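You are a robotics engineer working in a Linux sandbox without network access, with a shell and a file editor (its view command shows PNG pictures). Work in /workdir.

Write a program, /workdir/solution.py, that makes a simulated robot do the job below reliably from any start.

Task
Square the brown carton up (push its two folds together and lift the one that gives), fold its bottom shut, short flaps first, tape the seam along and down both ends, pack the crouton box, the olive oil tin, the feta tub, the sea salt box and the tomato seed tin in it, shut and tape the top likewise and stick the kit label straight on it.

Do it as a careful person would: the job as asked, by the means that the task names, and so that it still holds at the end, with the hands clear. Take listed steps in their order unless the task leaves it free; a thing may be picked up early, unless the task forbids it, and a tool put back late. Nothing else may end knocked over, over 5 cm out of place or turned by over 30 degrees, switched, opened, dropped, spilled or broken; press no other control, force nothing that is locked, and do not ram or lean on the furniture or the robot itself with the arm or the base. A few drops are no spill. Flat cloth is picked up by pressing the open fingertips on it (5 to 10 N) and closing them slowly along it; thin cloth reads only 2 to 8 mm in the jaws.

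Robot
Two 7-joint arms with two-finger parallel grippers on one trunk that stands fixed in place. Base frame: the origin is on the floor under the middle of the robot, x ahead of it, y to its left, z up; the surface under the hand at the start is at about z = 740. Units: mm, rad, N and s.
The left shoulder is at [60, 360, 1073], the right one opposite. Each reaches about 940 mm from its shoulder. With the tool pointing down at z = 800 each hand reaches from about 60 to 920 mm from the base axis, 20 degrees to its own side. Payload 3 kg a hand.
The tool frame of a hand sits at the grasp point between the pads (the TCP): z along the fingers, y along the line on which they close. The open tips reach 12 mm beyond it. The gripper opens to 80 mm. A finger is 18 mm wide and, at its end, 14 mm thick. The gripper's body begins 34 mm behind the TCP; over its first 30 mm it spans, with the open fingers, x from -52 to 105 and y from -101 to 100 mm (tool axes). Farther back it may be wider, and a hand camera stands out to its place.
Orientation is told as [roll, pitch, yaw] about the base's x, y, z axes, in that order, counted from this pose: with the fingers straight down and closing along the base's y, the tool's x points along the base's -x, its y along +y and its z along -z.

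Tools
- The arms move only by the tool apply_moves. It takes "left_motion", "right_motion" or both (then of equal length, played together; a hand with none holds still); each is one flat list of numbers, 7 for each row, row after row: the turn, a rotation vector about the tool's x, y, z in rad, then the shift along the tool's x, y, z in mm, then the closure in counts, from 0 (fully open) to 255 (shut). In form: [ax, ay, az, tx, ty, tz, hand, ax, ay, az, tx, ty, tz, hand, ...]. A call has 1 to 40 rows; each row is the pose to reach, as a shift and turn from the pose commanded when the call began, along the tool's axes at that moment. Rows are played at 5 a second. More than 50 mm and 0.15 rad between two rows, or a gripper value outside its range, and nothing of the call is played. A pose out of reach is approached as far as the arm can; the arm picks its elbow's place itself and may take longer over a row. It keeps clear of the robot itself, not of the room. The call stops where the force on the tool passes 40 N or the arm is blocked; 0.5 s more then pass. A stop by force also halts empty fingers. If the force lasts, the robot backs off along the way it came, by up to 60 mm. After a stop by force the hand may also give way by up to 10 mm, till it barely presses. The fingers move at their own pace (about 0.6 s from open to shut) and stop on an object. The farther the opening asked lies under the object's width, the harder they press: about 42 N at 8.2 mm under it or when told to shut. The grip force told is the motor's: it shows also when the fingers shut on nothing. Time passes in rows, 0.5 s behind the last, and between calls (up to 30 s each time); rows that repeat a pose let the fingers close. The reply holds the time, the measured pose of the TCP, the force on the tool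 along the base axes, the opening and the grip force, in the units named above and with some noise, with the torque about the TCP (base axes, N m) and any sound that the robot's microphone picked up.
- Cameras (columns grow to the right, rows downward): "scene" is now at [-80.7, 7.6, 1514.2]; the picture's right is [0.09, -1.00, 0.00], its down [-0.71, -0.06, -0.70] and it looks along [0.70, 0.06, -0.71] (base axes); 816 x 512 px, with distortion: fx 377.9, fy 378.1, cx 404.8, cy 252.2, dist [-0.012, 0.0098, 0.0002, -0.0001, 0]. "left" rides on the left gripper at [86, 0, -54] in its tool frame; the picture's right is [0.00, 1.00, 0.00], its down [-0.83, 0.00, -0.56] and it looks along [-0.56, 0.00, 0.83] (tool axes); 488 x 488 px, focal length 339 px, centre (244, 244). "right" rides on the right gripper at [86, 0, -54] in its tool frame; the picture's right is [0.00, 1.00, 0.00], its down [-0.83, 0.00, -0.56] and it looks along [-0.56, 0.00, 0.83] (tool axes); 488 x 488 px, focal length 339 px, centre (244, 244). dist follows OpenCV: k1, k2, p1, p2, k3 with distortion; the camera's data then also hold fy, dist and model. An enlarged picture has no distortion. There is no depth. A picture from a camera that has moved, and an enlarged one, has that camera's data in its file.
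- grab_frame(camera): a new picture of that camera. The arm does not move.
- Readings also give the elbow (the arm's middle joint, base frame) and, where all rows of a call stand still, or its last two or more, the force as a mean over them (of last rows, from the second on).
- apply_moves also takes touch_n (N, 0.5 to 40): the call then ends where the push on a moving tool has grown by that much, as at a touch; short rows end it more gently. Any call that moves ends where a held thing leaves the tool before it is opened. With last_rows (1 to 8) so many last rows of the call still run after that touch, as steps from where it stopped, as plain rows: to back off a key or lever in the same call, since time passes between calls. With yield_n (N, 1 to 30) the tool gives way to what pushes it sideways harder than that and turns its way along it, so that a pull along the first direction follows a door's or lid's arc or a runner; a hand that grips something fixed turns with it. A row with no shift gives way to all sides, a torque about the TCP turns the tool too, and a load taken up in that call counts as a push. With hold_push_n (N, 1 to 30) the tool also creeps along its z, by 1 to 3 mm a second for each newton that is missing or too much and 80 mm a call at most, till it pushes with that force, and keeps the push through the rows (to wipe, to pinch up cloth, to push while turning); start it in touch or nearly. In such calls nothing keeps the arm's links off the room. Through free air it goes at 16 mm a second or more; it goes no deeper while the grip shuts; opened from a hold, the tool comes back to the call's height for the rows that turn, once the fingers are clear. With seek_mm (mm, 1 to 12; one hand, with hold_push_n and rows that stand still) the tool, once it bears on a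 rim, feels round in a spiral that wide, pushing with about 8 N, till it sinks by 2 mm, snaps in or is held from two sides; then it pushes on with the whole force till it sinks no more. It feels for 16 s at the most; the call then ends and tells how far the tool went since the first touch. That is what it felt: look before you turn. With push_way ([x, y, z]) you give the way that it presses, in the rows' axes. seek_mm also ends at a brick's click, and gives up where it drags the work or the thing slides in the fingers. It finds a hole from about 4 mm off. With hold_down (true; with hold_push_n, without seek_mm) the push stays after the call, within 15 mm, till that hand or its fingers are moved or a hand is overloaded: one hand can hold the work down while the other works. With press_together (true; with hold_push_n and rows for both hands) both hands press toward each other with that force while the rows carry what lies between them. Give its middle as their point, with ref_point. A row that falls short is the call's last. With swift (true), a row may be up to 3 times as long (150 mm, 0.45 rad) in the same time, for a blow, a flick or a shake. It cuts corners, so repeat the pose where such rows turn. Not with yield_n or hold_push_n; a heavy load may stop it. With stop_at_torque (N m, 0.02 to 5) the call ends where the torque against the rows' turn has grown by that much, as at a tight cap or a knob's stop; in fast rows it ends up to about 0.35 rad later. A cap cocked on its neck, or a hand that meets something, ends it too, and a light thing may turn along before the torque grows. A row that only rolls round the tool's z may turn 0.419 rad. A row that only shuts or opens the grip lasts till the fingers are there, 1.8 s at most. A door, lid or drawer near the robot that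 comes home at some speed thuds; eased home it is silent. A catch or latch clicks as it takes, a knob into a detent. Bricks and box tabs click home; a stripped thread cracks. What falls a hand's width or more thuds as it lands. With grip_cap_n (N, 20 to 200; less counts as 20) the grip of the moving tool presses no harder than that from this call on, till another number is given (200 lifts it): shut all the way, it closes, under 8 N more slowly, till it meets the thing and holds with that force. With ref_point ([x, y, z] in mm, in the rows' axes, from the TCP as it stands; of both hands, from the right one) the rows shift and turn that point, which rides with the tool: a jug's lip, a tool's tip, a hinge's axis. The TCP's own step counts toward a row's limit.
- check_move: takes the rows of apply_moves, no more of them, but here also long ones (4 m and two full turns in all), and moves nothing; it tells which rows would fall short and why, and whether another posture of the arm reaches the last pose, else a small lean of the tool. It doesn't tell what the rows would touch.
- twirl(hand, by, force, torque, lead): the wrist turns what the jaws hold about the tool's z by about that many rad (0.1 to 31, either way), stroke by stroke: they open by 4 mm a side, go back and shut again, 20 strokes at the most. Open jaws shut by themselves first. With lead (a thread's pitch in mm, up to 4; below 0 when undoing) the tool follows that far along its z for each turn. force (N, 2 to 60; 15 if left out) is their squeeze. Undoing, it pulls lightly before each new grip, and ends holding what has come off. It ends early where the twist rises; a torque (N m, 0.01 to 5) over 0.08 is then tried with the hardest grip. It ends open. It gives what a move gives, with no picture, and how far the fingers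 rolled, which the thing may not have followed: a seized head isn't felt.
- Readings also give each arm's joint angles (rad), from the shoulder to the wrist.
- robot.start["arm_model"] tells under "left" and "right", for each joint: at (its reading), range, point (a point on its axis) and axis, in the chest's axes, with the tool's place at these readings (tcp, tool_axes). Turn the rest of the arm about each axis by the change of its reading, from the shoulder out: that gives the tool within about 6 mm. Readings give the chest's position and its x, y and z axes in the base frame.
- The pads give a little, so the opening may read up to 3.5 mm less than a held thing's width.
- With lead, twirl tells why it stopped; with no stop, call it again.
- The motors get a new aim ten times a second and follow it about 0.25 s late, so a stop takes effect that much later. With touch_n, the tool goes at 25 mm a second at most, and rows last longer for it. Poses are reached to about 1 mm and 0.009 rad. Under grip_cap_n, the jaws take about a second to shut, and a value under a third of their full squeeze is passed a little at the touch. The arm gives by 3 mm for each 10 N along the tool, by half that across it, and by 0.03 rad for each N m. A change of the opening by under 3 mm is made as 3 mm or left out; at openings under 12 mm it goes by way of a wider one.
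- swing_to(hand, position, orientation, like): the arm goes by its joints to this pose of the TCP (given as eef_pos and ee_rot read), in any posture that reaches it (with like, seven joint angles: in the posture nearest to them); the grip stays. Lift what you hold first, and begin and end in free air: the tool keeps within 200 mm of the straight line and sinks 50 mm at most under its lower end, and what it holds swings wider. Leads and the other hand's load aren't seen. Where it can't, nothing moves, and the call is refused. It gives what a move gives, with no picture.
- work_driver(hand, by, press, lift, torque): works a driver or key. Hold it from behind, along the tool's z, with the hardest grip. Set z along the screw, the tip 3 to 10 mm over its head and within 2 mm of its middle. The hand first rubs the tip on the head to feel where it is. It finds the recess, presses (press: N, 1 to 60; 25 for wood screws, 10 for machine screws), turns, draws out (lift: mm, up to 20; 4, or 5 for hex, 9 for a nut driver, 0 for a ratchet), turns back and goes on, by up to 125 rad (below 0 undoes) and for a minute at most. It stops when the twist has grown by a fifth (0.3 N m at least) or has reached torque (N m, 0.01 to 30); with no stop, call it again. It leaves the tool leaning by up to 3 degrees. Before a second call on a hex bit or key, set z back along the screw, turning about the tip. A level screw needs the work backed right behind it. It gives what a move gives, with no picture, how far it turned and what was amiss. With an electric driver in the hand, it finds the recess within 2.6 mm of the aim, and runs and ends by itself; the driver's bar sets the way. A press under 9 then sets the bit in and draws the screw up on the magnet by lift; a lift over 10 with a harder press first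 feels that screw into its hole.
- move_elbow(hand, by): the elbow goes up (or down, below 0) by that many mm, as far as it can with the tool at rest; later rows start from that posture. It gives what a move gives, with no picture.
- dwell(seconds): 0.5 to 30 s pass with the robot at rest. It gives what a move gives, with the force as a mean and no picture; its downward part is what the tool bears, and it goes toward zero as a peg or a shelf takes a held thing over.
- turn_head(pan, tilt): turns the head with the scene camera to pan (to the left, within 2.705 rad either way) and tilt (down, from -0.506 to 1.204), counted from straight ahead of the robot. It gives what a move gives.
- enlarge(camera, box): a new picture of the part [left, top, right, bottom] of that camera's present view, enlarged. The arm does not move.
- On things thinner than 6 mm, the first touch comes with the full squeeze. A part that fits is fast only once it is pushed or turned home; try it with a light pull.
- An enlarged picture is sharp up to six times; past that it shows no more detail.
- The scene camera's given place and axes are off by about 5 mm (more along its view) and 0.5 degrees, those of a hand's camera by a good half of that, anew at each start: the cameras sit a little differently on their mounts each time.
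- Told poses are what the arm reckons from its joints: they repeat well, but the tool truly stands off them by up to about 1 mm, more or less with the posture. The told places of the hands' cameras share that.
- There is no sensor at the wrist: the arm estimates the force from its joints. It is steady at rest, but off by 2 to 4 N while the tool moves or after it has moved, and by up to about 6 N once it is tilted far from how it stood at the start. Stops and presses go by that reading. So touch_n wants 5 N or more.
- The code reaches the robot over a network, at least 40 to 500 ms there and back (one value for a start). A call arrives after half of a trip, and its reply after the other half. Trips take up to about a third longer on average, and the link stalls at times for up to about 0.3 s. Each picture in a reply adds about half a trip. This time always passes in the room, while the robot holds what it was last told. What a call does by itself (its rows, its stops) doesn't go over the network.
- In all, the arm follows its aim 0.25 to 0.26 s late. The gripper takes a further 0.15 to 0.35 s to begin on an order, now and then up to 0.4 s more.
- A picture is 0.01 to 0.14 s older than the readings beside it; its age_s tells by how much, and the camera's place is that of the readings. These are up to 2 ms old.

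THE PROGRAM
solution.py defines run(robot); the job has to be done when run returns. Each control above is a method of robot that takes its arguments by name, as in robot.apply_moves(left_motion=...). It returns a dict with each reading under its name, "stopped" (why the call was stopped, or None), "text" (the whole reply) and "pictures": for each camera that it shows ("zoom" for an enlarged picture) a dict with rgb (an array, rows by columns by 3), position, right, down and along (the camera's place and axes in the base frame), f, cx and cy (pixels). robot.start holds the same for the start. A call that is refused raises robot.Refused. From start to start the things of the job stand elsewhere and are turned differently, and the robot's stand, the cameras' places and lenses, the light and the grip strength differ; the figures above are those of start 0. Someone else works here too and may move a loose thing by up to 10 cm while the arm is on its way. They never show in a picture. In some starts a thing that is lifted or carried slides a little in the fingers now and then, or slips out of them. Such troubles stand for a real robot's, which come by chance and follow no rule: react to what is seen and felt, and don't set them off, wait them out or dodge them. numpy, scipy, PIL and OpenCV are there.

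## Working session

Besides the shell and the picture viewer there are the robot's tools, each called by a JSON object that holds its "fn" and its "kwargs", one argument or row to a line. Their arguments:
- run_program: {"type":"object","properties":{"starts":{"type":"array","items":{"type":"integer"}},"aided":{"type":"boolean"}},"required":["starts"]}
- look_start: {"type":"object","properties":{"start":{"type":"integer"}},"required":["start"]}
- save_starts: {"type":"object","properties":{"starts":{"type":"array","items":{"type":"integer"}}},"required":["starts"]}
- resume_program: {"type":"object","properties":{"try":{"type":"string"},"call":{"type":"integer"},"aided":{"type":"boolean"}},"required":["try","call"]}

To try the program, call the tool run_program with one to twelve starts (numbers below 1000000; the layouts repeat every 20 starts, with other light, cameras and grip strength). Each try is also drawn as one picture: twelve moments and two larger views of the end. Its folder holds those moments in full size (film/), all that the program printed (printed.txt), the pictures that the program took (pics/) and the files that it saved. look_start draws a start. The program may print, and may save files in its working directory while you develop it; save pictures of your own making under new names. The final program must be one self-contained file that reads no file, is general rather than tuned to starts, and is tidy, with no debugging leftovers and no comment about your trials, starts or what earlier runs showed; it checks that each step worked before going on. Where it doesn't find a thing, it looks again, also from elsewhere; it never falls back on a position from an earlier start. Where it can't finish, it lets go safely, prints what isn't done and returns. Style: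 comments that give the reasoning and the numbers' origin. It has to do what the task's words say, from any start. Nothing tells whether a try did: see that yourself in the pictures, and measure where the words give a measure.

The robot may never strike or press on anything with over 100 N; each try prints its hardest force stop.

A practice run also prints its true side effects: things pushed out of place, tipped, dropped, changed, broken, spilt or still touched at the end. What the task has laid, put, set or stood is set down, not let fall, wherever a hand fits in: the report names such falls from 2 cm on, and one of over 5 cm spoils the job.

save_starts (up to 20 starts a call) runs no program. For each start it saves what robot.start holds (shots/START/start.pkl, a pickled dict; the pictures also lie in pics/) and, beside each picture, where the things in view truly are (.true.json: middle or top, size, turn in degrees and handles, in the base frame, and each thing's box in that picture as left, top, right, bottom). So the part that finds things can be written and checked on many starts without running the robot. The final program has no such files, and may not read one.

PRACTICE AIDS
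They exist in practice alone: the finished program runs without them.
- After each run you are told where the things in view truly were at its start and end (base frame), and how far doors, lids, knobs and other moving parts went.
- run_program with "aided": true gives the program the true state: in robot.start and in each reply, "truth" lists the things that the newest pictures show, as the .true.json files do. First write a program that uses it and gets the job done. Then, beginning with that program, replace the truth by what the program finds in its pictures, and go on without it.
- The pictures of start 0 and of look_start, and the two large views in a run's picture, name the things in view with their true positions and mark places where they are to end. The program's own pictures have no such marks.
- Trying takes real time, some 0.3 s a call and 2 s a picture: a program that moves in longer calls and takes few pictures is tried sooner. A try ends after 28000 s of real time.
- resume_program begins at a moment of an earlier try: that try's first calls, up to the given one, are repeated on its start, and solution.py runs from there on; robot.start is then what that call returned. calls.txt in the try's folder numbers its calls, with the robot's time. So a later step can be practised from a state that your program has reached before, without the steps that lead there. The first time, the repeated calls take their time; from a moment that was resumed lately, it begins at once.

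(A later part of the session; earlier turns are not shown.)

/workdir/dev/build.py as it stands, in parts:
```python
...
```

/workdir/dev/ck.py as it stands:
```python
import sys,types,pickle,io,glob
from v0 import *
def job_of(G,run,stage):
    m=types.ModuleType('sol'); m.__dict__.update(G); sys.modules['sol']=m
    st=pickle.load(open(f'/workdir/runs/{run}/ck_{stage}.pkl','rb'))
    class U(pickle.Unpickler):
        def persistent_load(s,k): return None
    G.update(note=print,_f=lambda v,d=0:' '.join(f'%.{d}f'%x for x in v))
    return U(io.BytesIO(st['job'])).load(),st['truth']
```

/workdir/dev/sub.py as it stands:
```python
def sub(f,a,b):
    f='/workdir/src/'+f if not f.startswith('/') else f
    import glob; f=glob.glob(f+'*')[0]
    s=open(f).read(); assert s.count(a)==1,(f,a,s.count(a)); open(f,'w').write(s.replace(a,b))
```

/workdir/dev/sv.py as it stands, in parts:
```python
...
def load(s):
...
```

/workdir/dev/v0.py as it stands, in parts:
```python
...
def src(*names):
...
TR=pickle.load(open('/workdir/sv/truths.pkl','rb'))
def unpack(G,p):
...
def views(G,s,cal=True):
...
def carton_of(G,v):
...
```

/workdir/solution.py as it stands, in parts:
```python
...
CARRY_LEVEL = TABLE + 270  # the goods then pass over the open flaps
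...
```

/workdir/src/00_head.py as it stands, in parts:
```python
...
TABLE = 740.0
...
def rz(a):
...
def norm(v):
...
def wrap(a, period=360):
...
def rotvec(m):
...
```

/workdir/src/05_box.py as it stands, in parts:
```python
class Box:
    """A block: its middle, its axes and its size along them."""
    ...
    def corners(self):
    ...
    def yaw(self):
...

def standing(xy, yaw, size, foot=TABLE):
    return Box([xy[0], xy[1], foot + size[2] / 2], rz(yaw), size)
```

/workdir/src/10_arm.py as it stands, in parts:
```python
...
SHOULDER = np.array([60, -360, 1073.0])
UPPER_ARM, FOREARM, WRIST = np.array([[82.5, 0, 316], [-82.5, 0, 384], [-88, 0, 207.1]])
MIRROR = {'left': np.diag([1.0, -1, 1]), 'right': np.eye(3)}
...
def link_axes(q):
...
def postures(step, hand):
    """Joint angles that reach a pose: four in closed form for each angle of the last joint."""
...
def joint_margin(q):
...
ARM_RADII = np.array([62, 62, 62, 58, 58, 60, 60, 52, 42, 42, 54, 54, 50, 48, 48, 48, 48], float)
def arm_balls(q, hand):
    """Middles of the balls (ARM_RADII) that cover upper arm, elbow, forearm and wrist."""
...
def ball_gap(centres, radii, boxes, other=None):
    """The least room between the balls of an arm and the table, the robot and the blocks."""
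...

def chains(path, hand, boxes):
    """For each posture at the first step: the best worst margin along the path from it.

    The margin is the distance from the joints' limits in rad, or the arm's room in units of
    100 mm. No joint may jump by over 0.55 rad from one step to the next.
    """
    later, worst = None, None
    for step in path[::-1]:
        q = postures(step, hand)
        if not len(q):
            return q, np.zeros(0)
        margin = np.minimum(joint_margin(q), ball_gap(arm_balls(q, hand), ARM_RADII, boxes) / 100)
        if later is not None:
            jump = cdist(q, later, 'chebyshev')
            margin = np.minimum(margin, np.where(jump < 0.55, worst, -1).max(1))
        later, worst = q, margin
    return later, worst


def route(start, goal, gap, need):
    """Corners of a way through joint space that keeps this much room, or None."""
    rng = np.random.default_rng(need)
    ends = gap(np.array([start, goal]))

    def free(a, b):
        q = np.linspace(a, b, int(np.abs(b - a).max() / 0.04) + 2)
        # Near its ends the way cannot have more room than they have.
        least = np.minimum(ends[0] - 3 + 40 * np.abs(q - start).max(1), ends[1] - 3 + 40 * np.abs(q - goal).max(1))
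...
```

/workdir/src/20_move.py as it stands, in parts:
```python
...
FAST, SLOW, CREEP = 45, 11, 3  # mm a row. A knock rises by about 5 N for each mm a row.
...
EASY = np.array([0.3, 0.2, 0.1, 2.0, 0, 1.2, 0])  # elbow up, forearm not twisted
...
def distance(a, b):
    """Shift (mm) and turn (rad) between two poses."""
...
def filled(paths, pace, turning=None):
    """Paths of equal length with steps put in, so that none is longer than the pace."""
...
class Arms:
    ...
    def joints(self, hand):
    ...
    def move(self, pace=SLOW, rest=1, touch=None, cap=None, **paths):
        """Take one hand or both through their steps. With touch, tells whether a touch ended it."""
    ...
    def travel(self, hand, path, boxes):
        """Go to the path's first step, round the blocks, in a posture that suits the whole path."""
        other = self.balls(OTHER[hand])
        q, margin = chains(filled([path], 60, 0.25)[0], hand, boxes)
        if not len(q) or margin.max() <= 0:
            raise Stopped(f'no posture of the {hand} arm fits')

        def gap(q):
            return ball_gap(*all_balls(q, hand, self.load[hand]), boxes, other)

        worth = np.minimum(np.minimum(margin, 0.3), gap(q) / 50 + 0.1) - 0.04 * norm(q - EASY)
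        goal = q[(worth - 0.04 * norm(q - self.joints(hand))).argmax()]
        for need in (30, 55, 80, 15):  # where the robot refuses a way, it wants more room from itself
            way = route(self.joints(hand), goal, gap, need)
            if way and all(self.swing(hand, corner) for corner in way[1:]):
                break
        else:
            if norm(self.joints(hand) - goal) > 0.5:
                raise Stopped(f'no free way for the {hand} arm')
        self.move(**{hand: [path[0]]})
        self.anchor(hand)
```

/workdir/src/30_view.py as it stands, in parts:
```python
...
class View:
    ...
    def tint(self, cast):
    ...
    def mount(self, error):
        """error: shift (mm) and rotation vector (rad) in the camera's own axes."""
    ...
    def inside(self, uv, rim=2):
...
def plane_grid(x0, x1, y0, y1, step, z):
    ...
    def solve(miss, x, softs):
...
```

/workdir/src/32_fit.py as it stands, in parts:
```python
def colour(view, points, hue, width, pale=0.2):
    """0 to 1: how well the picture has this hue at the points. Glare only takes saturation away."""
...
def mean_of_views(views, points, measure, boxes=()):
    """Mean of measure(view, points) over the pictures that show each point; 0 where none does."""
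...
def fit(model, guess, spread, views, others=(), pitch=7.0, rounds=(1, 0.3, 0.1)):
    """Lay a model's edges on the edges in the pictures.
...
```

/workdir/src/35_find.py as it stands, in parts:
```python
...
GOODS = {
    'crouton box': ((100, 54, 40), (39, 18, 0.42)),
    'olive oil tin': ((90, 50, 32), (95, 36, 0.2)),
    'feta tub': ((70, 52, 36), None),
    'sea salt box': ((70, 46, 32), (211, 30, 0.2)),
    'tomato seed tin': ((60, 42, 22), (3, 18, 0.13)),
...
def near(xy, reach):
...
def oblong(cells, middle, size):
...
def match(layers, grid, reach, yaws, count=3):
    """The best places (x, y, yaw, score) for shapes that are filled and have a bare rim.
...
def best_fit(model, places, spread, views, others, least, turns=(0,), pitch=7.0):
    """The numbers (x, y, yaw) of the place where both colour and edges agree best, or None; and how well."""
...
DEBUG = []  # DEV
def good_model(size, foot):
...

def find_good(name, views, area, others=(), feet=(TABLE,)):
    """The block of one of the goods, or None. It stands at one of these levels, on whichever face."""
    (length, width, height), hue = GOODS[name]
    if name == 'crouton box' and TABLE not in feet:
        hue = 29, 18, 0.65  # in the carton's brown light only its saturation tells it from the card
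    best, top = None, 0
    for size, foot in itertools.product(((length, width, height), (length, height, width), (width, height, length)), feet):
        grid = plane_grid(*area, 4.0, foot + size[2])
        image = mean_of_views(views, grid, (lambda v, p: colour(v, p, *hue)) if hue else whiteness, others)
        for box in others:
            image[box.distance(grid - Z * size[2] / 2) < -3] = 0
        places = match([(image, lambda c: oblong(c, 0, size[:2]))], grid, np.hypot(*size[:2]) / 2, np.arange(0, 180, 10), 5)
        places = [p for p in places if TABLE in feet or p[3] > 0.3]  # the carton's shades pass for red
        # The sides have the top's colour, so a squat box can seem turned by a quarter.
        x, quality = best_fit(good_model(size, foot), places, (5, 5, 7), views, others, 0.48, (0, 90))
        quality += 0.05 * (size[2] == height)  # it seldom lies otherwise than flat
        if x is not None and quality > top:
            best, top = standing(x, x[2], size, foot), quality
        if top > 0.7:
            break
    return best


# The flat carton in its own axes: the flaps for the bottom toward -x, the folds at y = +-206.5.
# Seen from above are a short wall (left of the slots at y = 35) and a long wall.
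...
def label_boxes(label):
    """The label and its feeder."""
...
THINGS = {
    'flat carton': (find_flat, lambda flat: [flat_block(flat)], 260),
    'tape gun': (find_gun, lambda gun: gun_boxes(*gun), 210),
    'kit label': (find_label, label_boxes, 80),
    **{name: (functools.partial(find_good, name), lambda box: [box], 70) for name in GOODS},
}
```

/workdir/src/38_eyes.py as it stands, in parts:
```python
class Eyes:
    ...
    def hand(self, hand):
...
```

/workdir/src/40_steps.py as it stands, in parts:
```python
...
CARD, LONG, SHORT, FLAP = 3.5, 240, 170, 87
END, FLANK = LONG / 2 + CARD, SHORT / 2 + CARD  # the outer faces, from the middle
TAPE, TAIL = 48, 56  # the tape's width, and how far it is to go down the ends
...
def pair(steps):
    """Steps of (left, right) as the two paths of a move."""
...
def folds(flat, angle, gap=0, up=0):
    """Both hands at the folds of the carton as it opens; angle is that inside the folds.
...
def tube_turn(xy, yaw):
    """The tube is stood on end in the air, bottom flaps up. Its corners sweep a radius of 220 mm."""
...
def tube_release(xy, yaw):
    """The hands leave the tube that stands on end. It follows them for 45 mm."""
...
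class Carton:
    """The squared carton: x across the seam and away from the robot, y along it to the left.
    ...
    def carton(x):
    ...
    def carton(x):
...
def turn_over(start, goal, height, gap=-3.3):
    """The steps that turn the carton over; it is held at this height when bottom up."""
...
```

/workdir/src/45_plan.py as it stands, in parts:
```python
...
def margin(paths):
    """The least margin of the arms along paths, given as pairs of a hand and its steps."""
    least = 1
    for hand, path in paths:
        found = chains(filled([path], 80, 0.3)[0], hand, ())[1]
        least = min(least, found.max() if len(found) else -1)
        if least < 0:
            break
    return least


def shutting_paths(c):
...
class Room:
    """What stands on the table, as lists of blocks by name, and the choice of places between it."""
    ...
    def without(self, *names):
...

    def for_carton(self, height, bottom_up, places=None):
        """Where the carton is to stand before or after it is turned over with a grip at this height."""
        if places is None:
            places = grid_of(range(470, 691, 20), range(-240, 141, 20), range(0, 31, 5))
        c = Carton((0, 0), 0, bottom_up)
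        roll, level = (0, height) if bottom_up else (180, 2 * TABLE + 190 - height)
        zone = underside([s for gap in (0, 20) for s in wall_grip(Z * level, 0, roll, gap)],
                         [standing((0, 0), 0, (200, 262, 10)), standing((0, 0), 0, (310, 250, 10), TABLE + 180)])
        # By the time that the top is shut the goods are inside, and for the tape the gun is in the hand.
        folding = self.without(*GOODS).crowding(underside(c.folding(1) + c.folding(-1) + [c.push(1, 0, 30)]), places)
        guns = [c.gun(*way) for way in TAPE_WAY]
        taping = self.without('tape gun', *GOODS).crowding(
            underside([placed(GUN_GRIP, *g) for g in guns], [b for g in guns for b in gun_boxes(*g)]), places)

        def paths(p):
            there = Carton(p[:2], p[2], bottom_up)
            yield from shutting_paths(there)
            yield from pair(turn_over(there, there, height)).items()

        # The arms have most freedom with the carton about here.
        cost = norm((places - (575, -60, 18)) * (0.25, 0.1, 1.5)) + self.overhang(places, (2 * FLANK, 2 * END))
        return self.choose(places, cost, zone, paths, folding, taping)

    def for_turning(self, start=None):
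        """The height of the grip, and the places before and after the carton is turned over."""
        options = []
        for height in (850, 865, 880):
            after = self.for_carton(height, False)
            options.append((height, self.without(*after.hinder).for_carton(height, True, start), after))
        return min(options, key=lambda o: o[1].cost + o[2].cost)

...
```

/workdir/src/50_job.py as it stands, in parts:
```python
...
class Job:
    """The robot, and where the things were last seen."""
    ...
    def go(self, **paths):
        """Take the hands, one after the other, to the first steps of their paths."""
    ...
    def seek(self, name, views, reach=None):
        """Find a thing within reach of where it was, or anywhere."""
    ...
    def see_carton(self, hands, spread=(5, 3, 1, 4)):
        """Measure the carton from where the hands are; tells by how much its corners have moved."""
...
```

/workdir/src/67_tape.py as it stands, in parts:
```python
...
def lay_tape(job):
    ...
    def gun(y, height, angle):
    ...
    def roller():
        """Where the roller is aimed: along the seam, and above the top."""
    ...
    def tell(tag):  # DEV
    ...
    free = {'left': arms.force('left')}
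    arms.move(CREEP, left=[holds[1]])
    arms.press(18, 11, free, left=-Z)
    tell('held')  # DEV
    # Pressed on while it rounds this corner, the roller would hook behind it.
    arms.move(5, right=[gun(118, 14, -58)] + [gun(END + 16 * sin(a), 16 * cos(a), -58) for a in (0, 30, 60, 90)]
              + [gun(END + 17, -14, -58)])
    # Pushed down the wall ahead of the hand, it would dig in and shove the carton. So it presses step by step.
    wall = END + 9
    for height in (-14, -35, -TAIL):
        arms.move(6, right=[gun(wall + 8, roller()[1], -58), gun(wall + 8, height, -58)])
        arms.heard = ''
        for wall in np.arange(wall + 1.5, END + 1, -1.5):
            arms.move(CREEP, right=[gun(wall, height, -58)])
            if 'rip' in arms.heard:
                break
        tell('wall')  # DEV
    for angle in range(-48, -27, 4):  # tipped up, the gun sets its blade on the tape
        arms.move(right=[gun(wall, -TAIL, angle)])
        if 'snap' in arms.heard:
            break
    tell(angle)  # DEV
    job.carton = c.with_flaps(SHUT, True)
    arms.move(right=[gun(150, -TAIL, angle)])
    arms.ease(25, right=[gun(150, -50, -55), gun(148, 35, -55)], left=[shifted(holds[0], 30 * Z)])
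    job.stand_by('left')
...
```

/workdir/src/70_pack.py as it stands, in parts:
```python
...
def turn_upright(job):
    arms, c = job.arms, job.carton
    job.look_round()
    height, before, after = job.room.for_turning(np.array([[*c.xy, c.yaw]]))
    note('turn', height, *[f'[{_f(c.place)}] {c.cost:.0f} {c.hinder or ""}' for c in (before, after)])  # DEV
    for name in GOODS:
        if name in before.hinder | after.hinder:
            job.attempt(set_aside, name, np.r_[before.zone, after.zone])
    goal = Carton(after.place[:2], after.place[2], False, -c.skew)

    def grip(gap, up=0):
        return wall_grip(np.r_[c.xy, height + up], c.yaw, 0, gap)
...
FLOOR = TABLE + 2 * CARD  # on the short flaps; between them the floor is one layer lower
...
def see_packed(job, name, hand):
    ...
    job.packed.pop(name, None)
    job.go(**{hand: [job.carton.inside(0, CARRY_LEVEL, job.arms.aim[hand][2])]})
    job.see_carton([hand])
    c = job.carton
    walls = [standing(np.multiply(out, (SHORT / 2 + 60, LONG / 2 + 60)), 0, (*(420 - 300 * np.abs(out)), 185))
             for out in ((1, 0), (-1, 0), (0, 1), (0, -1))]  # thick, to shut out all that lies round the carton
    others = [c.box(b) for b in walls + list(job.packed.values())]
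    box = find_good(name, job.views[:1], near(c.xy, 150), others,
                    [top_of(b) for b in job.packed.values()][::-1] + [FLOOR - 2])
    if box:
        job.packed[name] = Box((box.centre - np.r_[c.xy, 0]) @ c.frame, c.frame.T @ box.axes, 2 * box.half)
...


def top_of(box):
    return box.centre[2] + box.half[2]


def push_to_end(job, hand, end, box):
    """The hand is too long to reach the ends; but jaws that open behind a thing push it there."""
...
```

```bash
cd /workdir && cat > /tmp/t1.py <<'EOF'
from ck import *
G=src(); globals().update(G)
np.set_printoptions(precision=2,suppress=True,linewidth=200)
def follow(path,hand,boxes=()):
    first=q=postures(path[0],hand); m=MIRROR[hand]; worst=np.ones(len(q))
    if not len(q): return q,worst
    for p,r,_ in path:
        for _ in range(2):
            upper,fore,rolled,wrist,tool=link_axes(q)
            elbow=SHOULDER+upper@UPPER_ARM; joint=elbow+fore@FOREARM; tip=joint+wrist@WRIST
            ax=np.stack([Z+0*tip,rz(np.degrees(q[:,0]))[...,1],upper[...,2],upper[...,1],fore[...,2],rolled[...,1],wrist[...,2]],1)
            on=np.stack([SHOULDER+0*tip]*3+[elbow,joint,joint,tip],1)
            J=np.concatenate([np.cross(ax,tip[:,None]-on)/300,ax],-1)
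            miss=np.c_[(m@p-tip)/300,rotvec(m@r@m@np.swapaxes(tool,1,2))]
            q=q+(J@np.linalg.solve(np.swapaxes(J,1,2)@J+1e-4*np.eye(6),miss[...,None]))[...,0]
        worst=np.minimum.reduce([worst,joint_margin(q),ball_gap(arm_balls(q,hand),ARM_RADII,boxes)/100,1-20*norm(miss)])
    return first,worst
def paths(c):
    yield from ((h+' '+n,h,p) for n,(h,p) in zip(('push','tape','fold','fold'),shutting_paths(c)))
    for h,p in pair(turn_over(c,c,865)).items(): yield h+' turn',h,p
for p in [(571,-156,17),(550,-60,15),(530,-60,20),(610,-20,25),(490,-100,10),(650,60,20)]:
  for bu in (True,False):
    c=Carton(p[:2],p[2],bu); out=[]
    for n,h,path in paths(c):
        path=filled([path],60,0.25)[0]; t0=time.time(); a=chains(path,h,())[1].max(); t1=time.time(); w=follow(path,h)[1]; t2=time.time()
        out.append(f'{n[0]}{n.split()[1]} {a:.2f}/{w.max():.2f}')
    print(p,int(bu),' '.join(out),'%.2f %.2f'%(t1-t0,t2-t1))
for p in [(570,-100,0),(460,-80,-8),(620,-200,0)]:
  for t in [(510,-60,30),(590,-160,30),(530,-60,40)]:
    print(p,t,[(round(chains(w,h,())[1].max(),2),round(follow(w,h)[1].max(),2)) for h,w in ((h,filled([w],60,.25)[0]) for h,w in pair([folds(p, 2, 8, 110)] + [folds(p, angle) for angle in (2, 55, 90, 126)]+ tube_turn(t[:2], t[2]) + tube_release(t[:2],t[2])).items())])
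EOF
./py /tmp/t1.py | sed 's/np.float64//g'
```

```text
(571, -156, 17) 1 lpush 1.09/0.80 rtape 0.51/0.21 lfold 0.50/0.51 rfold 0.88/0.71 lturn 0.48/0.48 rturn 0.48/0.48 0.02 0.02
(571, -156, 17) 0 lpush 0.99/0.83 rtape 0.27/0.27 lfold 0.44/0.44 rfold 0.91/0.72 lturn 0.48/0.48 rturn 0.48/0.48 0.02 0.02
(550, -60, 15) 1 lpush 1.05/0.84 rtape 0.42/0.28 lfold 0.31/0.29 rfold 0.71/0.72 lturn 0.48/0.48 rturn 0.48/0.48 0.02 0.03
(550, -60, 15) 0 lpush 1.06/0.85 rtape 0.16/0.16 lfold 0.49/0.30 rfold 0.76/0.71 lturn 0.48/0.48 rturn 0.48/0.48 0.02 0.03
(530, -60, 20) 1 lpush 0.96/0.86 rtape 0.44/0.24 lfold 0.38/0.25 rfold 0.75/0.72 lturn 0.48/0.40 rturn 0.48/0.48 0.02 0.03
(530, -60, 20) 0 lpush 0.98/0.87 rtape 0.19/0.19 lfold 0.38/0.25 rfold 0.78/0.73 lturn 0.48/0.40 rturn 0.48/0.48 0.02 0.03
(610, -20, 25) 1 lpush 1.11/0.84 rtape 0.51/0.43 lfold 0.49/0.36 rfold 0.86/0.73 lturn 0.48/0.48 rturn 0.48/0.48 0.02 0.02
(610, -20, 25) 0 lpush 1.11/0.86 rtape 0.28/0.28 lfold 0.50/0.36 rfold 0.86/0.74 lturn 0.48/0.48 rturn 0.48/0.48 0.02 0.03
(490, -100, 10) 1 lpush 0.97/0.85 rtape 0.30/0.15 lfold 0.33/0.24 rfold 0.45/0.46 lturn 0.48/0.45 rturn 0.48/0.48 0.02 0.03
(490, -100, 10) 0 lpush 0.98/0.86 rtape 0.11/0.11 lfold 0.46/0.26 rfold 0.50/0.50 lturn 0.48/0.45 rturn 0.48/0.48 0.02 0.03
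(650, 60, 20) 1 lpush 1.16/0.78 rtape 0.46/0.46 lfold 0.42/0.43 rfold 0.70/0.69 lturn 0.48/0.48 rturn 0.48/0.48 0.02 0.02
(650, 60, 20) 0 lpush 1.07/0.81 rtape 0.23/0.23 lfold 0.43/0.43 rfold 0.74/0.70 lturn 0.48/0.48 rturn 0.48/0.48 0.02 0.03
(570, -100, 0) (510, -60, 30) [((0.37), (0.22)), ((0.53), (0.36))]
(570, -100, 0) (590, -160, 30) [((0.69), (0.34)), ((0.4), (0.3))]
(570, -100, 0) (530, -60, 40) [((0.32), (0.19)), ((0.54), (0.36))]
(460, -80, -8) (510, -60, 30) [((0.37), (0.18)), ((0.33), (0.03))]
(460, -80, -8) (590, -160, 30) [((0.57), (0.26)), ((0.33), (0.09))]
(460, -80, -8) (530, -60, 40) [((0.32), (0.12)), ((0.33), (0.09))]
(620, -200, 0) (510, -60, 30) [((0.37), (0.22)), ((0.53), (0.36))]
(620, -200, 0) (590, -160, 30) [((0.69), (0.33)), ((0.4), (0.32))]
(620, -200, 0) (530, -60, 40) [((0.32), (0.19)), ((0.54), (0.36))]
```

```bash
cd /workdir
cat > /tmp/e1.py <<'EOF'
from sub import sub
a=open('/workdir/src/10_arm.py').read(); i=a.index('def chains('); j=a.index('def route(')
open('/workdir/src/10_arm.py','w').write(a[:i]+'''def follow(path, hand, boxes):
    """The postures at the first step, and for each the worst margin along the path from it.

    Like the robot, it takes each step with the least turn of the joints. The margin is the distance
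    from the joints' limits in rad, or the arm's room in units of 100 mm.
    """
    m, first = MIRROR[hand], postures(path[0], hand)
    q, worst = first, np.ones(len(first))
    for p, r, _ in path if len(first) else ():
        for _ in range(2):
            upper, fore, rolled, wrist, tool = link_axes(q)
            elbow = SHOULDER + upper @ UPPER_ARM
            joint = elbow + fore @ FOREARM
            tip = joint + wrist @ WRIST
            about = np.stack([Z + 0 * tip, rz(np.degrees(q[:, 0]))[..., 1], upper[..., 2], upper[..., 1], fore[..., 2],
                              rolled[..., 1], wrist[..., 2]], 1)
            lever = tip[:, None] - np.stack([SHOULDER + 0 * tip] * 3 + [elbow, joint, joint, tip], 1)
            effect = np.concatenate([np.cross(about, lever) / 300, about], -1)  # 300 mm count as 1 rad
            miss = np.c_[(m @ p - tip) / 300, rotvec(m @ r @ m @ np.swapaxes(tool, 1, 2))]
            q = q + (effect @ np.linalg.solve(np.swapaxes(effect, 1, 2) @ effect + 1e-4 * np.eye(6), miss[..., None]))[..., 0]
        worst = np.minimum.reduce([worst, joint_margin(q), ball_gap(arm_balls(q, hand), ARM_RADII, boxes) / 100,
                                   1 - 20 * norm(miss)])
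    return first, worst


'''+a[j:])
sub('20_','''        q, margin = chains(filled([path], 60, 0.25)[0], hand, boxes)
        if not len(q) or margin.max() <= 0:
''','''        q, margin = follow(filled([path], 60, 0.25)[0], hand, boxes)
        if margin.max(initial=-1) < -0.2:  # at a limit the robot makes do with the other joints, for a while
''')
sub('20_','''        worth = np.minimum(np.minimum(margin, 0.3), gap(q) / 50 + 0.1) - 0.04 * norm(q - EASY)
''','''        worth = np.minimum(margin, gap(q) / 50 + 0.1)
        worth = np.minimum(worth, 0.3) + 2 * np.minimum(worth, 0.15) - 0.04 * norm(q - EASY)
''')
sub('45_','''        found = chains(filled([path], 80, 0.3)[0], hand, ())[1]
        least = min(least, found.max() if len(found) else -1)
''','''        least = min(least, follow(filled([path], 80, 0.3)[0], hand, ())[1].max(initial=-1))
''')
sub('45_','''    def for_carton(self, height, bottom_up, places=None):
        """Where the carton is to stand before or after it is turned over with a grip at this height."""
''','''    def for_carton(self, height, bottom_up, other=None, places=None):
        """Where the carton is to stand before or after it is turned over with a grip at this height.

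        other: its place at the other end of the turn, if that is known.
        """
''')
sub('45_','''            yield from shutting_paths(there)
            yield from pair(turn_over(there, there, height)).items()
''','''            ends = there, there if other is None else Carton(other[:2], other[2], not bottom_up)
            yield from shutting_paths(there)
            yield from pair(turn_over(*ends[::1 if bottom_up else -1], height)).items()
''')
sub('45_','''            after = self.for_carton(height, False)
            options.append((height, self.without(*after.hinder).for_carton(height, True, start), after))
''','''            after = self.for_carton(height, False, start)
            before = self.without(*after.hinder).for_carton(height, True, after.place, None if start is None else start[None])
            options.append((height, before, after))
''')
sub('70_','for_turning(np.array([[*c.xy, c.yaw]]))','for_turning(np.r_[c.xy, c.yaw])')
sub('67_','''    wall = END + 9
    for height in (-14, -35, -TAIL):
        arms.move(6, right=[gun(wall + 8, roller()[1], -58), gun(wall + 8, height, -58)])
        arms.heard = \'\'
        for wall in np.arange(wall + 1.5, END + 1, -1.5):
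''','''    wall = END + 9
    for height in (-14, -26, -38, -44, -50, -TAIL, -62):
        arms.move(6, right=[gun(wall + 8, roller()[1], -58), gun(wall + 8, height, -58)])
        arms.heard = \'\'
        for wall in np.arange(wall + 1.5, END + 1, -1.5):
''')
EOF
./py /tmp/e1.py && ./py dev/build.py --from 077_start4 tape_bottom --until turn_upright --set "QUIET=False"
```

```text
resume 077_start4 call 151
```

{"fn": "resume_program", "kwargs": {
  "try": "077_start4",
  "call": 151,
  "aided": true
}}

```text
start 4: the program ran to its end; ended at 448 s after 114 calls; force stops 0; side effects: none; picture: runs/079_start4/film.png
truly, at the start (base frame, mm): crouton box middle [308.0, 208.0, 760.0], turned 171.0 degrees; brown carton inside top [374.0, 5.0, 828.0], turned -90.0 degrees; olive oil tin middle [323.0, 390.0, 756.0], turned 52.0 degrees; feta tub middle [449.0, 220.0, 758.0], turned -157.0 degrees; sea salt box middle [461.0, 337.0, 756.0], turned -136.0 degrees; tomato seed tin middle [303.0, -574.0, 751.0], turned -4.0 degrees; kit label middle [554.0, 250.0, 815.0], turned -90.0 degrees; leaflet middle [793.0, -110.0, 873.0], turned -90.0 degrees; brown carton back top flap middle [513.0, -165.0, 752.0], turned to 0.0 degrees (shut 90.0, open 0.0); label feeder middle [580.0, 250.0, 777.0], turned -90.0 degrees; brown carton back wall middle [419.0, -165.0, 752.0], turned to 178.0 degrees (shut 90.0, open 0.0); brown carton front top flap middle [513.0, 5.0, 742.0], turned to 0.0 degrees (shut 90.0, open 0.0); brown carton left top flap middle [509.0, 40.0, 749.0], turned to 0.0 degrees (shut 90.0, open 0.0); brown carton left wall middle [419.0, 40.0, 749.0], turned to 2.0 degrees (shut 90.0, open 0.0); green tape gun middle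 [448.0, -406.0, 769.0], turned 2.0 degrees; brown carton back bottom flap middle [325.0, -165.0, 752.0], turned to 0.0 degrees (shut 90.0, open 0.0)
truly, at the end (base frame, mm): brown carton middle [469.0, -82.0, 876.0], turned -74.0 degrees; crouton box middle [308.0, 208.0, 760.0], turned 171.0 degrees; brown carton inside top [552.0, -58.0, 921.0], turned -74.0 degrees; olive oil tin middle [323.0, 390.0, 756.0], turned 52.0 degrees; feta tub middle [449.0, 220.0, 758.0], turned -157.0 degrees; sea salt box middle [461.0, 337.0, 756.0], turned -136.0 degrees; kit label middle [554.0, 250.0, 815.0], turned -90.0 degrees; brown carton right bottom flap middle [572.0, -132.0, 923.0], turned to 90.0 degrees (shut 90.0, open 0.0); brown carton left bottom flap middle [531.0, 20.0, 923.0], turned to 90.0 degrees (shut 90.0, open 0.0); brown carton right wall middle [585.0, -173.0, 876.0], turned to 91.8 degrees (shut 90.0, open 0.0); brown carton left wall middle [517.0, 61.0, 876.0], turned to 91.8 degrees (shut 90.0, open 0.0); brown carton front bottom flap middle [510.0, -70.0, 927.0], turned to 90.2 degrees (shut 90.0, open 0.0); brown carton back bottom flap middle [592.0, -41.0, 927.0], turned to 90.3 degrees (shut 90.0, open 0.0); brown carton back wall middle [634.0, -29.0, 876.0], turned to 88.2 degrees (shut 90.0, open 0.0); brown carton right top flap middle [585.0, -173.0, 787.0], turned to -0.0 degrees (shut 90.0, open 0.0); brown carton left top flap middle [517.0, 61.0, 787.0], turned to 0.0 degrees (shut 90.0, open 0.0)
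truly, parts that move: brown carton back top flap turns from 90 (shut) to 0 (open) degrees: 0 at the start, 0 to 2.9 on the way, 1.1 at the end; brown carton back wall turns from 90 (shut) to 0 (open) degrees: 178 at the start, 45 to 178 on the way, 88.2 at the end; brown carton front top flap turns from 90 (shut) to 0 (open) degrees: 0 at the start, -1.2 to 0.4 on the way, 0.2 at the end; brown carton left top flap turns from 90 (shut) to 0 (open) degrees: 0 at the start, 0 to 0 on the way, 0 at the end; brown carton left wall turns from 90 (shut) to 0 (open) degrees: 2 at the start, 2 to 135 on the way, 91.8 at the end; brown carton back bottom flap turns from 90 (shut) to 0 (open) degrees: 0 at the start, -0.5 to 90.3 on the way, 90.3 at the end; brown carton left bottom flap turns from 90 (shut) to 0 (open) degrees: 0 at the start, 0 to 101.7 on the way, 90 at the end; brown carton front bottom flap turns from 90 (shut) to 0 (open) degrees: 0 at the start, -0.1 to 90.3 on the way, 90.2 at the end
carton 553 -53 15.7 1.8 51 47 87 91 False q0.55 TRUE C 469 -80 876 y-74 t90 bbf=46 bw=88 fbf=53 lbf=89 lw=92 rbf=89 rw=92
gun grip 0.5 1.2 -0.2 q0.60
gun off -0.9 0.7 1.2 | handle -1.2 0.5 0.8 True
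held -175.1 80.9 F 4 -2 -3 T -0.1 0.3 0.1 | -2 -1 21 0 False
wall -127.0 -45.0 F 1 -7 -3 T -1.2 0.2 0.0 | -3 -1 21 1 False
corner -105.0 9.5 F 4 -2 1 T 0.1 0.5 -0.0 | -3 -0 21 3 False
top -105.0 8.6 F 4 -3 4 T 0.1 0.4 0.0 | -3 -0 20 3 False
end 112.0 8.6 F 3 -3 5 T 0.2 0.1 0.3 | 0 -1 1 7 False
held 112.0 24.0 F 2 1 -4 T 0.2 0.3 -0.3 | 0 4 16 7 False
wall 132.5 -14.0 F 5 3 -2 T 0.5 0.5 0.1 | 1 3 16 1 False
wall 132.5 -26.0 F 4 2 -3 T 0.4 0.3 0.0 | 1 2 16 1 False
wall 125.0 -38.0 F 3 9 1 T 1.0 0.5 0.2 | 3 -3 15 0 False
wall 126.5 -44.0 F 3 7 -1 T 0.8 0.3 0.1 | 2 -3 15 1 False
wall 125.0 -50.0 F 5 9 1 T 0.9 0.4 0.1 | 2 -3 15 0 False
wall 125.0 -56.0 F 4 10 0 T 0.9 0.3 0.3 | 2 -3 15 0 False
wall 125.0 -62.0 F 3 9 0 T 0.9 0.5 0.1 | 2 -3 15 0 False
-40 125.0 -56.0 F 2 8 -4 T 1.2 0.5 0.1 | 2 -3 15 0 True
carton 552 -56 16.0 1.6 90 90 90 90 True q0.57 TRUE C 469 -82 876 y-74 t90 bbf=90 btf=1 bw=88 fbf=90 lbf=90 lw=92 rbf=90 rw=92
taped 1.00 1.00 0.92 0.60 0.40 0.13
calls 265 refused 0 t 447.9 wall 316
```

```bash
cd /workdir
cat > /tmp/e1.py <<'EOF'
from sub import sub
a=open('/workdir/src/67_tape.py').read(); i=a.index('    wall = END + 9\n'); j=a.index('    for angle in range(-48')
open('/workdir/src/67_tape.py','w').write(a[:i]+'''    wall, deepest = END + 9, END + 1
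    for height in (-14, -32, -47, -52, -TAIL):
        arms.move(6, right=[gun(wall + 9, roller()[1], -58), gun(wall + 9, height, -58)])
        arms.heard = \'\'
        for y in np.arange(wall + 1.5, deepest, -1.5):
            arms.move(CREEP, right=[gun(y, height, -58)])
            if 'rip' in arms.heard:
                wall, deepest = y, y - 3.5
                break
        tell('wall')  # DEV
    wall = roller()[0]
'''+a[j:])
EOF
./py /tmp/e1.py; cat > dev/goods_set.py <<'EOF'
"""Single close hand views of goods on the table, from runs."""
from ck import *
import re,os
G=src(); globals().update(G)
S=[]
for d in sorted(glob.glob('runs/07[67]_start*')):
    if not os.path.exists(d+'/views.pkl'): continue
    D=pickle.load(open(d+'/views.pkl','rb'))
    if 'views' not in D:
        D['views']=[]; f=open(d+'/views.pk','rb')
        while f.peek(1): D['views'].append(pickle.load(f))
    calls=[int(m.group(1)) for m in re.finditer(r'^(\d+) hand<look<(pick|draw_out)',open(d+'/log.txt').read(),re.M)]
    for p in D['views']:
        if p['call'] in calls and p['tag']!='scene':
            tcp=p['poses'][p['tag']][0]; T=p['truth']
            n=min(GOODS,key=lambda n:norm(np.array(T[n]['centre'])[:2]-tcp[:2]) if T[n]['centre'][2]<765 else 1e9)
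            S.append((d[5:],n,p,D['mounts'][p['tag']],D['tints'][p['tag']]))
pickle.dump(S,open('sv/goods.pkl','wb')); print(len(S))
EOF
./py dev/goods_set.py; cat > dev/goods_test.py <<'EOF'
from ck import *
G=src(); globals().update(G)
rng=np.random.default_rng(0); E=[]; t0=time.time()
for d,n,p,m,ti in pickle.load(open('sv/goods.pkl','rb')):
    v=unpack(G,p).mount(m).tint(ti); T=p['truth']; t=T[n]
    others=[Box(T[k]['centre'],rz(T[k]['yaw']),GOODS[k][0]) for k in GOODS if k!=n]+label_boxes(np.r_[T['kit label']['centre'][:2],T['kit label']['yaw']+90])
    DEBUG[:]=[0]; b=find_good(n,[v],near(np.array(t['centre'][:2])+rng.uniform(-8,8,2),85),others)
    e=(99,99) if b is None else (norm(b.centre-t['centre']),abs(wrap(b.yaw()-t['yaw'],180))); q=max([x[0] for x in DEBUG[1:]]+[0]); E.append((*e,q))
    if e[0]>4 or e[1]>3 or q<0.6: print(d,p['call'],n,np.round(e,1),'q%.2f'%q,round(norm(np.array(t['centre'])[:2]-p['poses'][p['tag']][0][:2])))
E=np.array(E); print(len(E),'median',np.median(E,0).round(2),'%.2fs'%((time.time()-t0)/len(E)))
EOF
./py dev/goods_test.py
```

```text
105
076_start5 363 feta tub [1.2 0.3] q0.59 1
076_start8 288 crouton box [1.5 0.1] q0.60 3
076_start8 370 feta tub [1.7 0.5] q0.54 4
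076_start8 384 feta tub [1.3 0.3] q0.59 2
077_start11 329 olive oil tin [1.7 0.3] q0.56 1
077_start11 365 feta tub [0.7 0.2] q0.59 2
077_start14 341 crouton box [31.3  0.3] q0.57 73
077_start14 345 crouton box [99 99] q0.44 37
077_start14 349 crouton box [31.4  0.3] q0.52 2
077_start14 352 crouton box [99 99] q0.46 31
077_start14 367 crouton box [31.2  0.3] q0.51 2
077_start14 370 crouton box [99 99] q0.44 31
077_start7 320 crouton box [99 99] q0.39 86
105 median [1.3  0.26 0.72] 0.10s
```

```bash
cd /workdir && cat > /tmp/e1.py <<'EOF'
from sub import sub
a=open('/workdir/src/35_find.py').read(); i=a.index('def find_good('); j=a.index('# The flat carton in its own axes')
open('/workdir/src/35_find.py','w').write(a[:i]+'''def find_good(name, views, area, others=(), floor=TABLE):
    """The block of one of the goods, or None. It stands on whichever face, on the floor or on another of them.

    others: the blocks that can hide it. Those among them that are no bigger than the goods can bear it.
    """
    (length, width, height), hue = GOODS[name]
    bearers = [None]
    if floor > TABLE:
        bearers += [box for box in others if norm(box.half) < 62]
        if name == 'crouton box':
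            hue = 29, 18, 0.65  # in the carton's brown light only its saturation tells it from the card
    best, top = None, 0
    for size in ((length, width, height), (length, height, width), (width, height, length)):
        for bearer in bearers:
            foot = top_of(bearer) if bearer else floor
            grid = plane_grid(*(near(bearer.centre, 90) if bearer else area), 4.0, foot + size[2])
            # Its sides have its colour too. They smear the top's outline one way and the foot's the other way.
            image = sum(mean_of_views(views, grid - Z * down, (lambda v, p: colour(v, p, *hue)) if hue else whiteness,
                                      others) for down in (0, size[2] - 2)) / 2
            for box in others:
                image[box.distance(grid - Z * size[2] / 2) < -3] = 0
            places = match([(image, lambda c: oblong(c, 0, size[:2]))], grid, np.hypot(*size[:2]) / 2,
                           np.arange(0, 180, 10), 5)
            places = [p for p in places if floor == TABLE or p[3] > 0.2]  # the carton's shades pass for red
            # Glare on the top can shift the colour's middle, and a squat box can seem turned by a quarter.
            for spread in ((5, 5, 7), (10, 10, 9)):
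                x, quality = best_fit(good_model(size, foot), places, spread, views, others, 0.48, (0, 90))
                quality += 0.05 * (size[2] == height)  # it seldom lies otherwise than flat
                if x is not None and quality > top and (not bearer or bearer.distance(np.r_[x[:2], foot - 5]) < 5):
                    best, top = standing(x, x[2], size, foot), quality
                if quality > 0.67:
                    break
        if top > 0.67:
            break
    return best


'''+a[j:])
sub('05_','''def standing(''','''def top_of(box):
    return box.corners()[:, 2].max()


def standing(''')
sub('70_','''def top_of(box):
    return box.centre[2] + box.half[2]


''','')
sub('70_','''    box = find_good(name, job.views[:1], near(c.xy, 150), others,
                    [top_of(b) for b in job.packed.values()][::-1] + [FLOOR - 2])
''','''    box = find_good(name, views, near(c.xy, 150), others, FLOOR - 2)
''')
sub('70_','''    job.go(**{hand: [job.carton.inside(0, CARRY_LEVEL, job.arms.aim[hand][2])]})
    job.see_carton([hand])
    c = job.carton
''','''    looks = [job.carton.inside(y, CARRY_LEVEL, 80) for y in (-35, 35)]  # two pictures tell how high it lies
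    job.go(**{hand: looks})
    views = [job.eyes.hand(hand)]
    job.arms.move(25, **{hand: looks[1:]})
    job.see_carton([hand])
    c, views = job.carton, views + job.views[:1]
''')
EOF
./py /tmp/e1.py; ./py dev/goods_test.py; cat > dev/packed_test.py <<'EOF'
from ck import *
G=src(); globals().update(G)
import re,os
n=0;Q=[]
for d in sorted(glob.glob(f'runs/{sys.argv[1]}_start*')):
    if not os.path.exists(d+'/views.pkl'): continue
    D=pickle.load(open(d+'/views.pkl','rb'))
    if 'views' not in D:
        D['views']=[]; f=open(d+'/views.pk','rb')
        while f.peek(1): D['views'].append(pickle.load(f))
    calls=[int(m.group(1)) for m in re.finditer(r'^(\d+) hand<see_carton<see_packed',open(d+'/log.txt').read(),re.M)]
    U=lambda p:unpack(G,p).mount(D['mounts'][p['tag']]).tint(D['tints'][p['tag']])
    V=[[U(p) for p in D['views'] if c-2<=p['call']<=c and p['tag']!='scene'] for c in calls]
    packed={}
    for vs,name in zip(V,GOODS):
        v=vs[-1]; c=carton_of(G,v)
        walls = [standing(np.multiply(out, (SHORT / 2 + 60, LONG / 2 + 60)), 0, (*(420 - 300 * np.abs(out)), 185)) for out in ((1, 0), (-1, 0), (0, 1), (0, -1))]
        DEBUG[:]=[0]; t0=time.time()
        box=find_good(name,vs,near(c.xy,150),[c.box(b) for b in walls]+list(packed.values()),FLOOR-2)
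        t=v.info['truth'][name]; n+=1; Q.append(max(DEBUG[1:]+[(0,0)]))
        if box is None or norm(box.centre-t['centre'])>5: print(d[5:],name[:6],None if box is None else (box.centre-t['centre']).round(), box and (round(wrap(box.yaw()-t['yaw'],180)),box.half[2]*2), np.round(sorted(DEBUG[1:])[-2:],2).tolist(), 'true',((np.array(t['centre'])-c.origin)@c.frame).round(), '%.1fs'%(time.time()-t0))
        if abs(((np.array(t['centre'])-c.origin)@c.frame)[0])<80: packed[name]=box or Box(t['centre'],rz(t['yaw']),GOODS[name][0])
print(n,np.min(Q,0),np.percentile(Q,10,0))
EOF
./py dev/packed_test.py '07[67]'; ls dev/*.py | tr '\n' ' '
```

```text
076_start8 370 feta tub [2.7 0.8] q0.58 4
076_start8 384 feta tub [1.3 0.4] q0.59 2
077_start11 329 olive oil tin [1.8 0.3] q0.56 1
077_start11 365 feta tub [0.7 0.2] q0.59 2
077_start14 367 crouton box [31.2  0.3] q0.71 2
105 median [1.17 0.26 0.73] 0.14s
076_start1 sea sa None None [] true [115. 481. -82.] 0.2s
57 [0. 0.] [0.64390475 0.33195041]
dev/aik.py dev/aik_lib.py dev/build.py dev/ck.py dev/e1.py dev/e10.py dev/e11.py dev/e12.py dev/e13.py dev/e14.py dev/e15.py dev/e16.py dev/e17.py dev/e18.py dev/e19.py dev/e2.py dev/e20.py dev/e21.py dev/e22.py dev/e23.py dev/e24.py dev/e25.py dev/e26.py dev/e27.py dev/e28.py dev/e29.py dev/e3.py dev/e30.py dev/e31.py dev/e32.py dev/e33.py dev/e34.py dev/e4.py dev/e5.py dev/e6.py dev/e7.py dev/e8.py dev/e9.py dev/flip.py dev/fold.py dev/goods_set.py dev/goods_test.py dev/harness.py dev/kin.py dev/layouts.py dev/lib0.py dev/mont.py dev/odd.py dev/pack.py dev/packed_test.py dev/plan.py dev/showsv.py dev/sub.py dev/sv.py dev/tape.py dev/v0.py dev/vall.py dev/vcal.py dev/vplan.py dev/vt.py 
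```

```bash
cd /workdir && cat > /tmp/e1.py <<'EOF'
from sub import sub
sub('35_','''    for (*guess, filled), extra in itertools.product(places, turns):
        x, quality = fit(model, np.add(guess, (0, 0, extra)), spread, views, others, pitch)
''','''    for place, extra in itertools.product(places, turns):
        x, quality = fit(model, np.add(place[:3], (0, 0, extra)), spread, views, others, pitch)
        filled = max(p[3] * (norm(x[:2] - p[:2]) < 40) for p in places)
''')
EOF
./py /tmp/e1.py; ./py dev/goods_test.py; cat dev/vall.py | head -30
```

```text
076_start8 370 feta tub [2.7 0.8] q0.58 4
076_start8 384 feta tub [1.3 0.4] q0.59 2
077_start11 329 olive oil tin [1.8 0.3] q0.56 1
077_start11 365 feta tub [0.7 0.2] q0.59 2
105 median [1.16 0.25 0.73] 0.13s
from v0 import *
G=src('00','05','30','32','35'); globals().update(G)
W={}
for s in range(20):
    V=views(G,s); T=TR[s]
    x=find_flat(V,(200,960,-560,460)); p,R=find_gun(V,WHOLE_TABLE); l=find_label(V,WHOLE_TABLE)
    oth=gun_boxes(p,R)+[feeder_box(l)]
    B={n:standing(T[n]['centre'],T[n]['yaw'],T[n]['size']) for n in GOODS}
    known=oth+list(B.values())+[standing(x,x[2],(274,412,12))]
    leaf=find_leaflet(V,known) or leaflet_box(np.array([x[0]+278,x[1]-30,0])); front=find_front(V,known); cl=find_clutter(V,known+[leaf],front)
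    W[s]=dict(flat=x,gun=(p,R),label=l,goods={n:(T[n]['centre'],T[n]['yaw']) for n in GOODS},front=front,leaf=(leaf.centre,leaf.axes,2*leaf.half),clutter=cl)
    print(s,round(front),end=' | ')
pickle.dump(W,open('/workdir/sv/found.pkl','wb'))
```

```bash
cd /workdir && cat > dev/survey_test.py <<'EOF'
from ck import *
G=src(); globals().update(G)
import os
def sets():
    for d in sorted(glob.glob(f'runs/{sys.argv[1]}_start*')):
        if os.path.exists(d+'/views.pkl') and os.path.exists(d+'/ck_square_up.pkl'):
            D=pickle.load(open(d+'/views.pkl','rb'))
            if 'views' not in D:
                D['views']=[]; f=open(d+'/views.pk','rb')
                while f.peek(1): D['views'].append(pickle.load(f))
            V=[unpack(G,p).mount(D['mounts'][p['tag']]).tint(D['tints'][p['tag']]) for p in D['views'] if p['stage']=='survey'][:15]
            yield d[5:],V,V[-1].info['truth']
    for s in map(int,sys.argv[2:]): yield s,views(G,s),TR[s]
for d,V,T in sets():
    job=Job.__new__(Job); job.room,job.seen,job.carton=Room({},0),{},None; out=[]; t0=time.time()
    for n in THINGS:
        DEBUG[:]=[0]; ok=job.seek(n,V); q=max(DEBUG[1:]+[(0,0)])
        if not ok: out.append(n+' MISSING'+str(np.round(q,2)))
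        elif n in GOODS: out.append('%.1f/%.2f/%.2f'%(norm(job.seen[n].centre-T[n]['centre']),*q))
    print(d,*out,'%.0fs'%(time.time()-t0))
EOF
./py dev/survey_test.py '07[67]' 16 17 18 19
```

```text
Still running in the background as job /tmp/bash_jobs.1000/32dcfd1990d0 (pid 8583).
```

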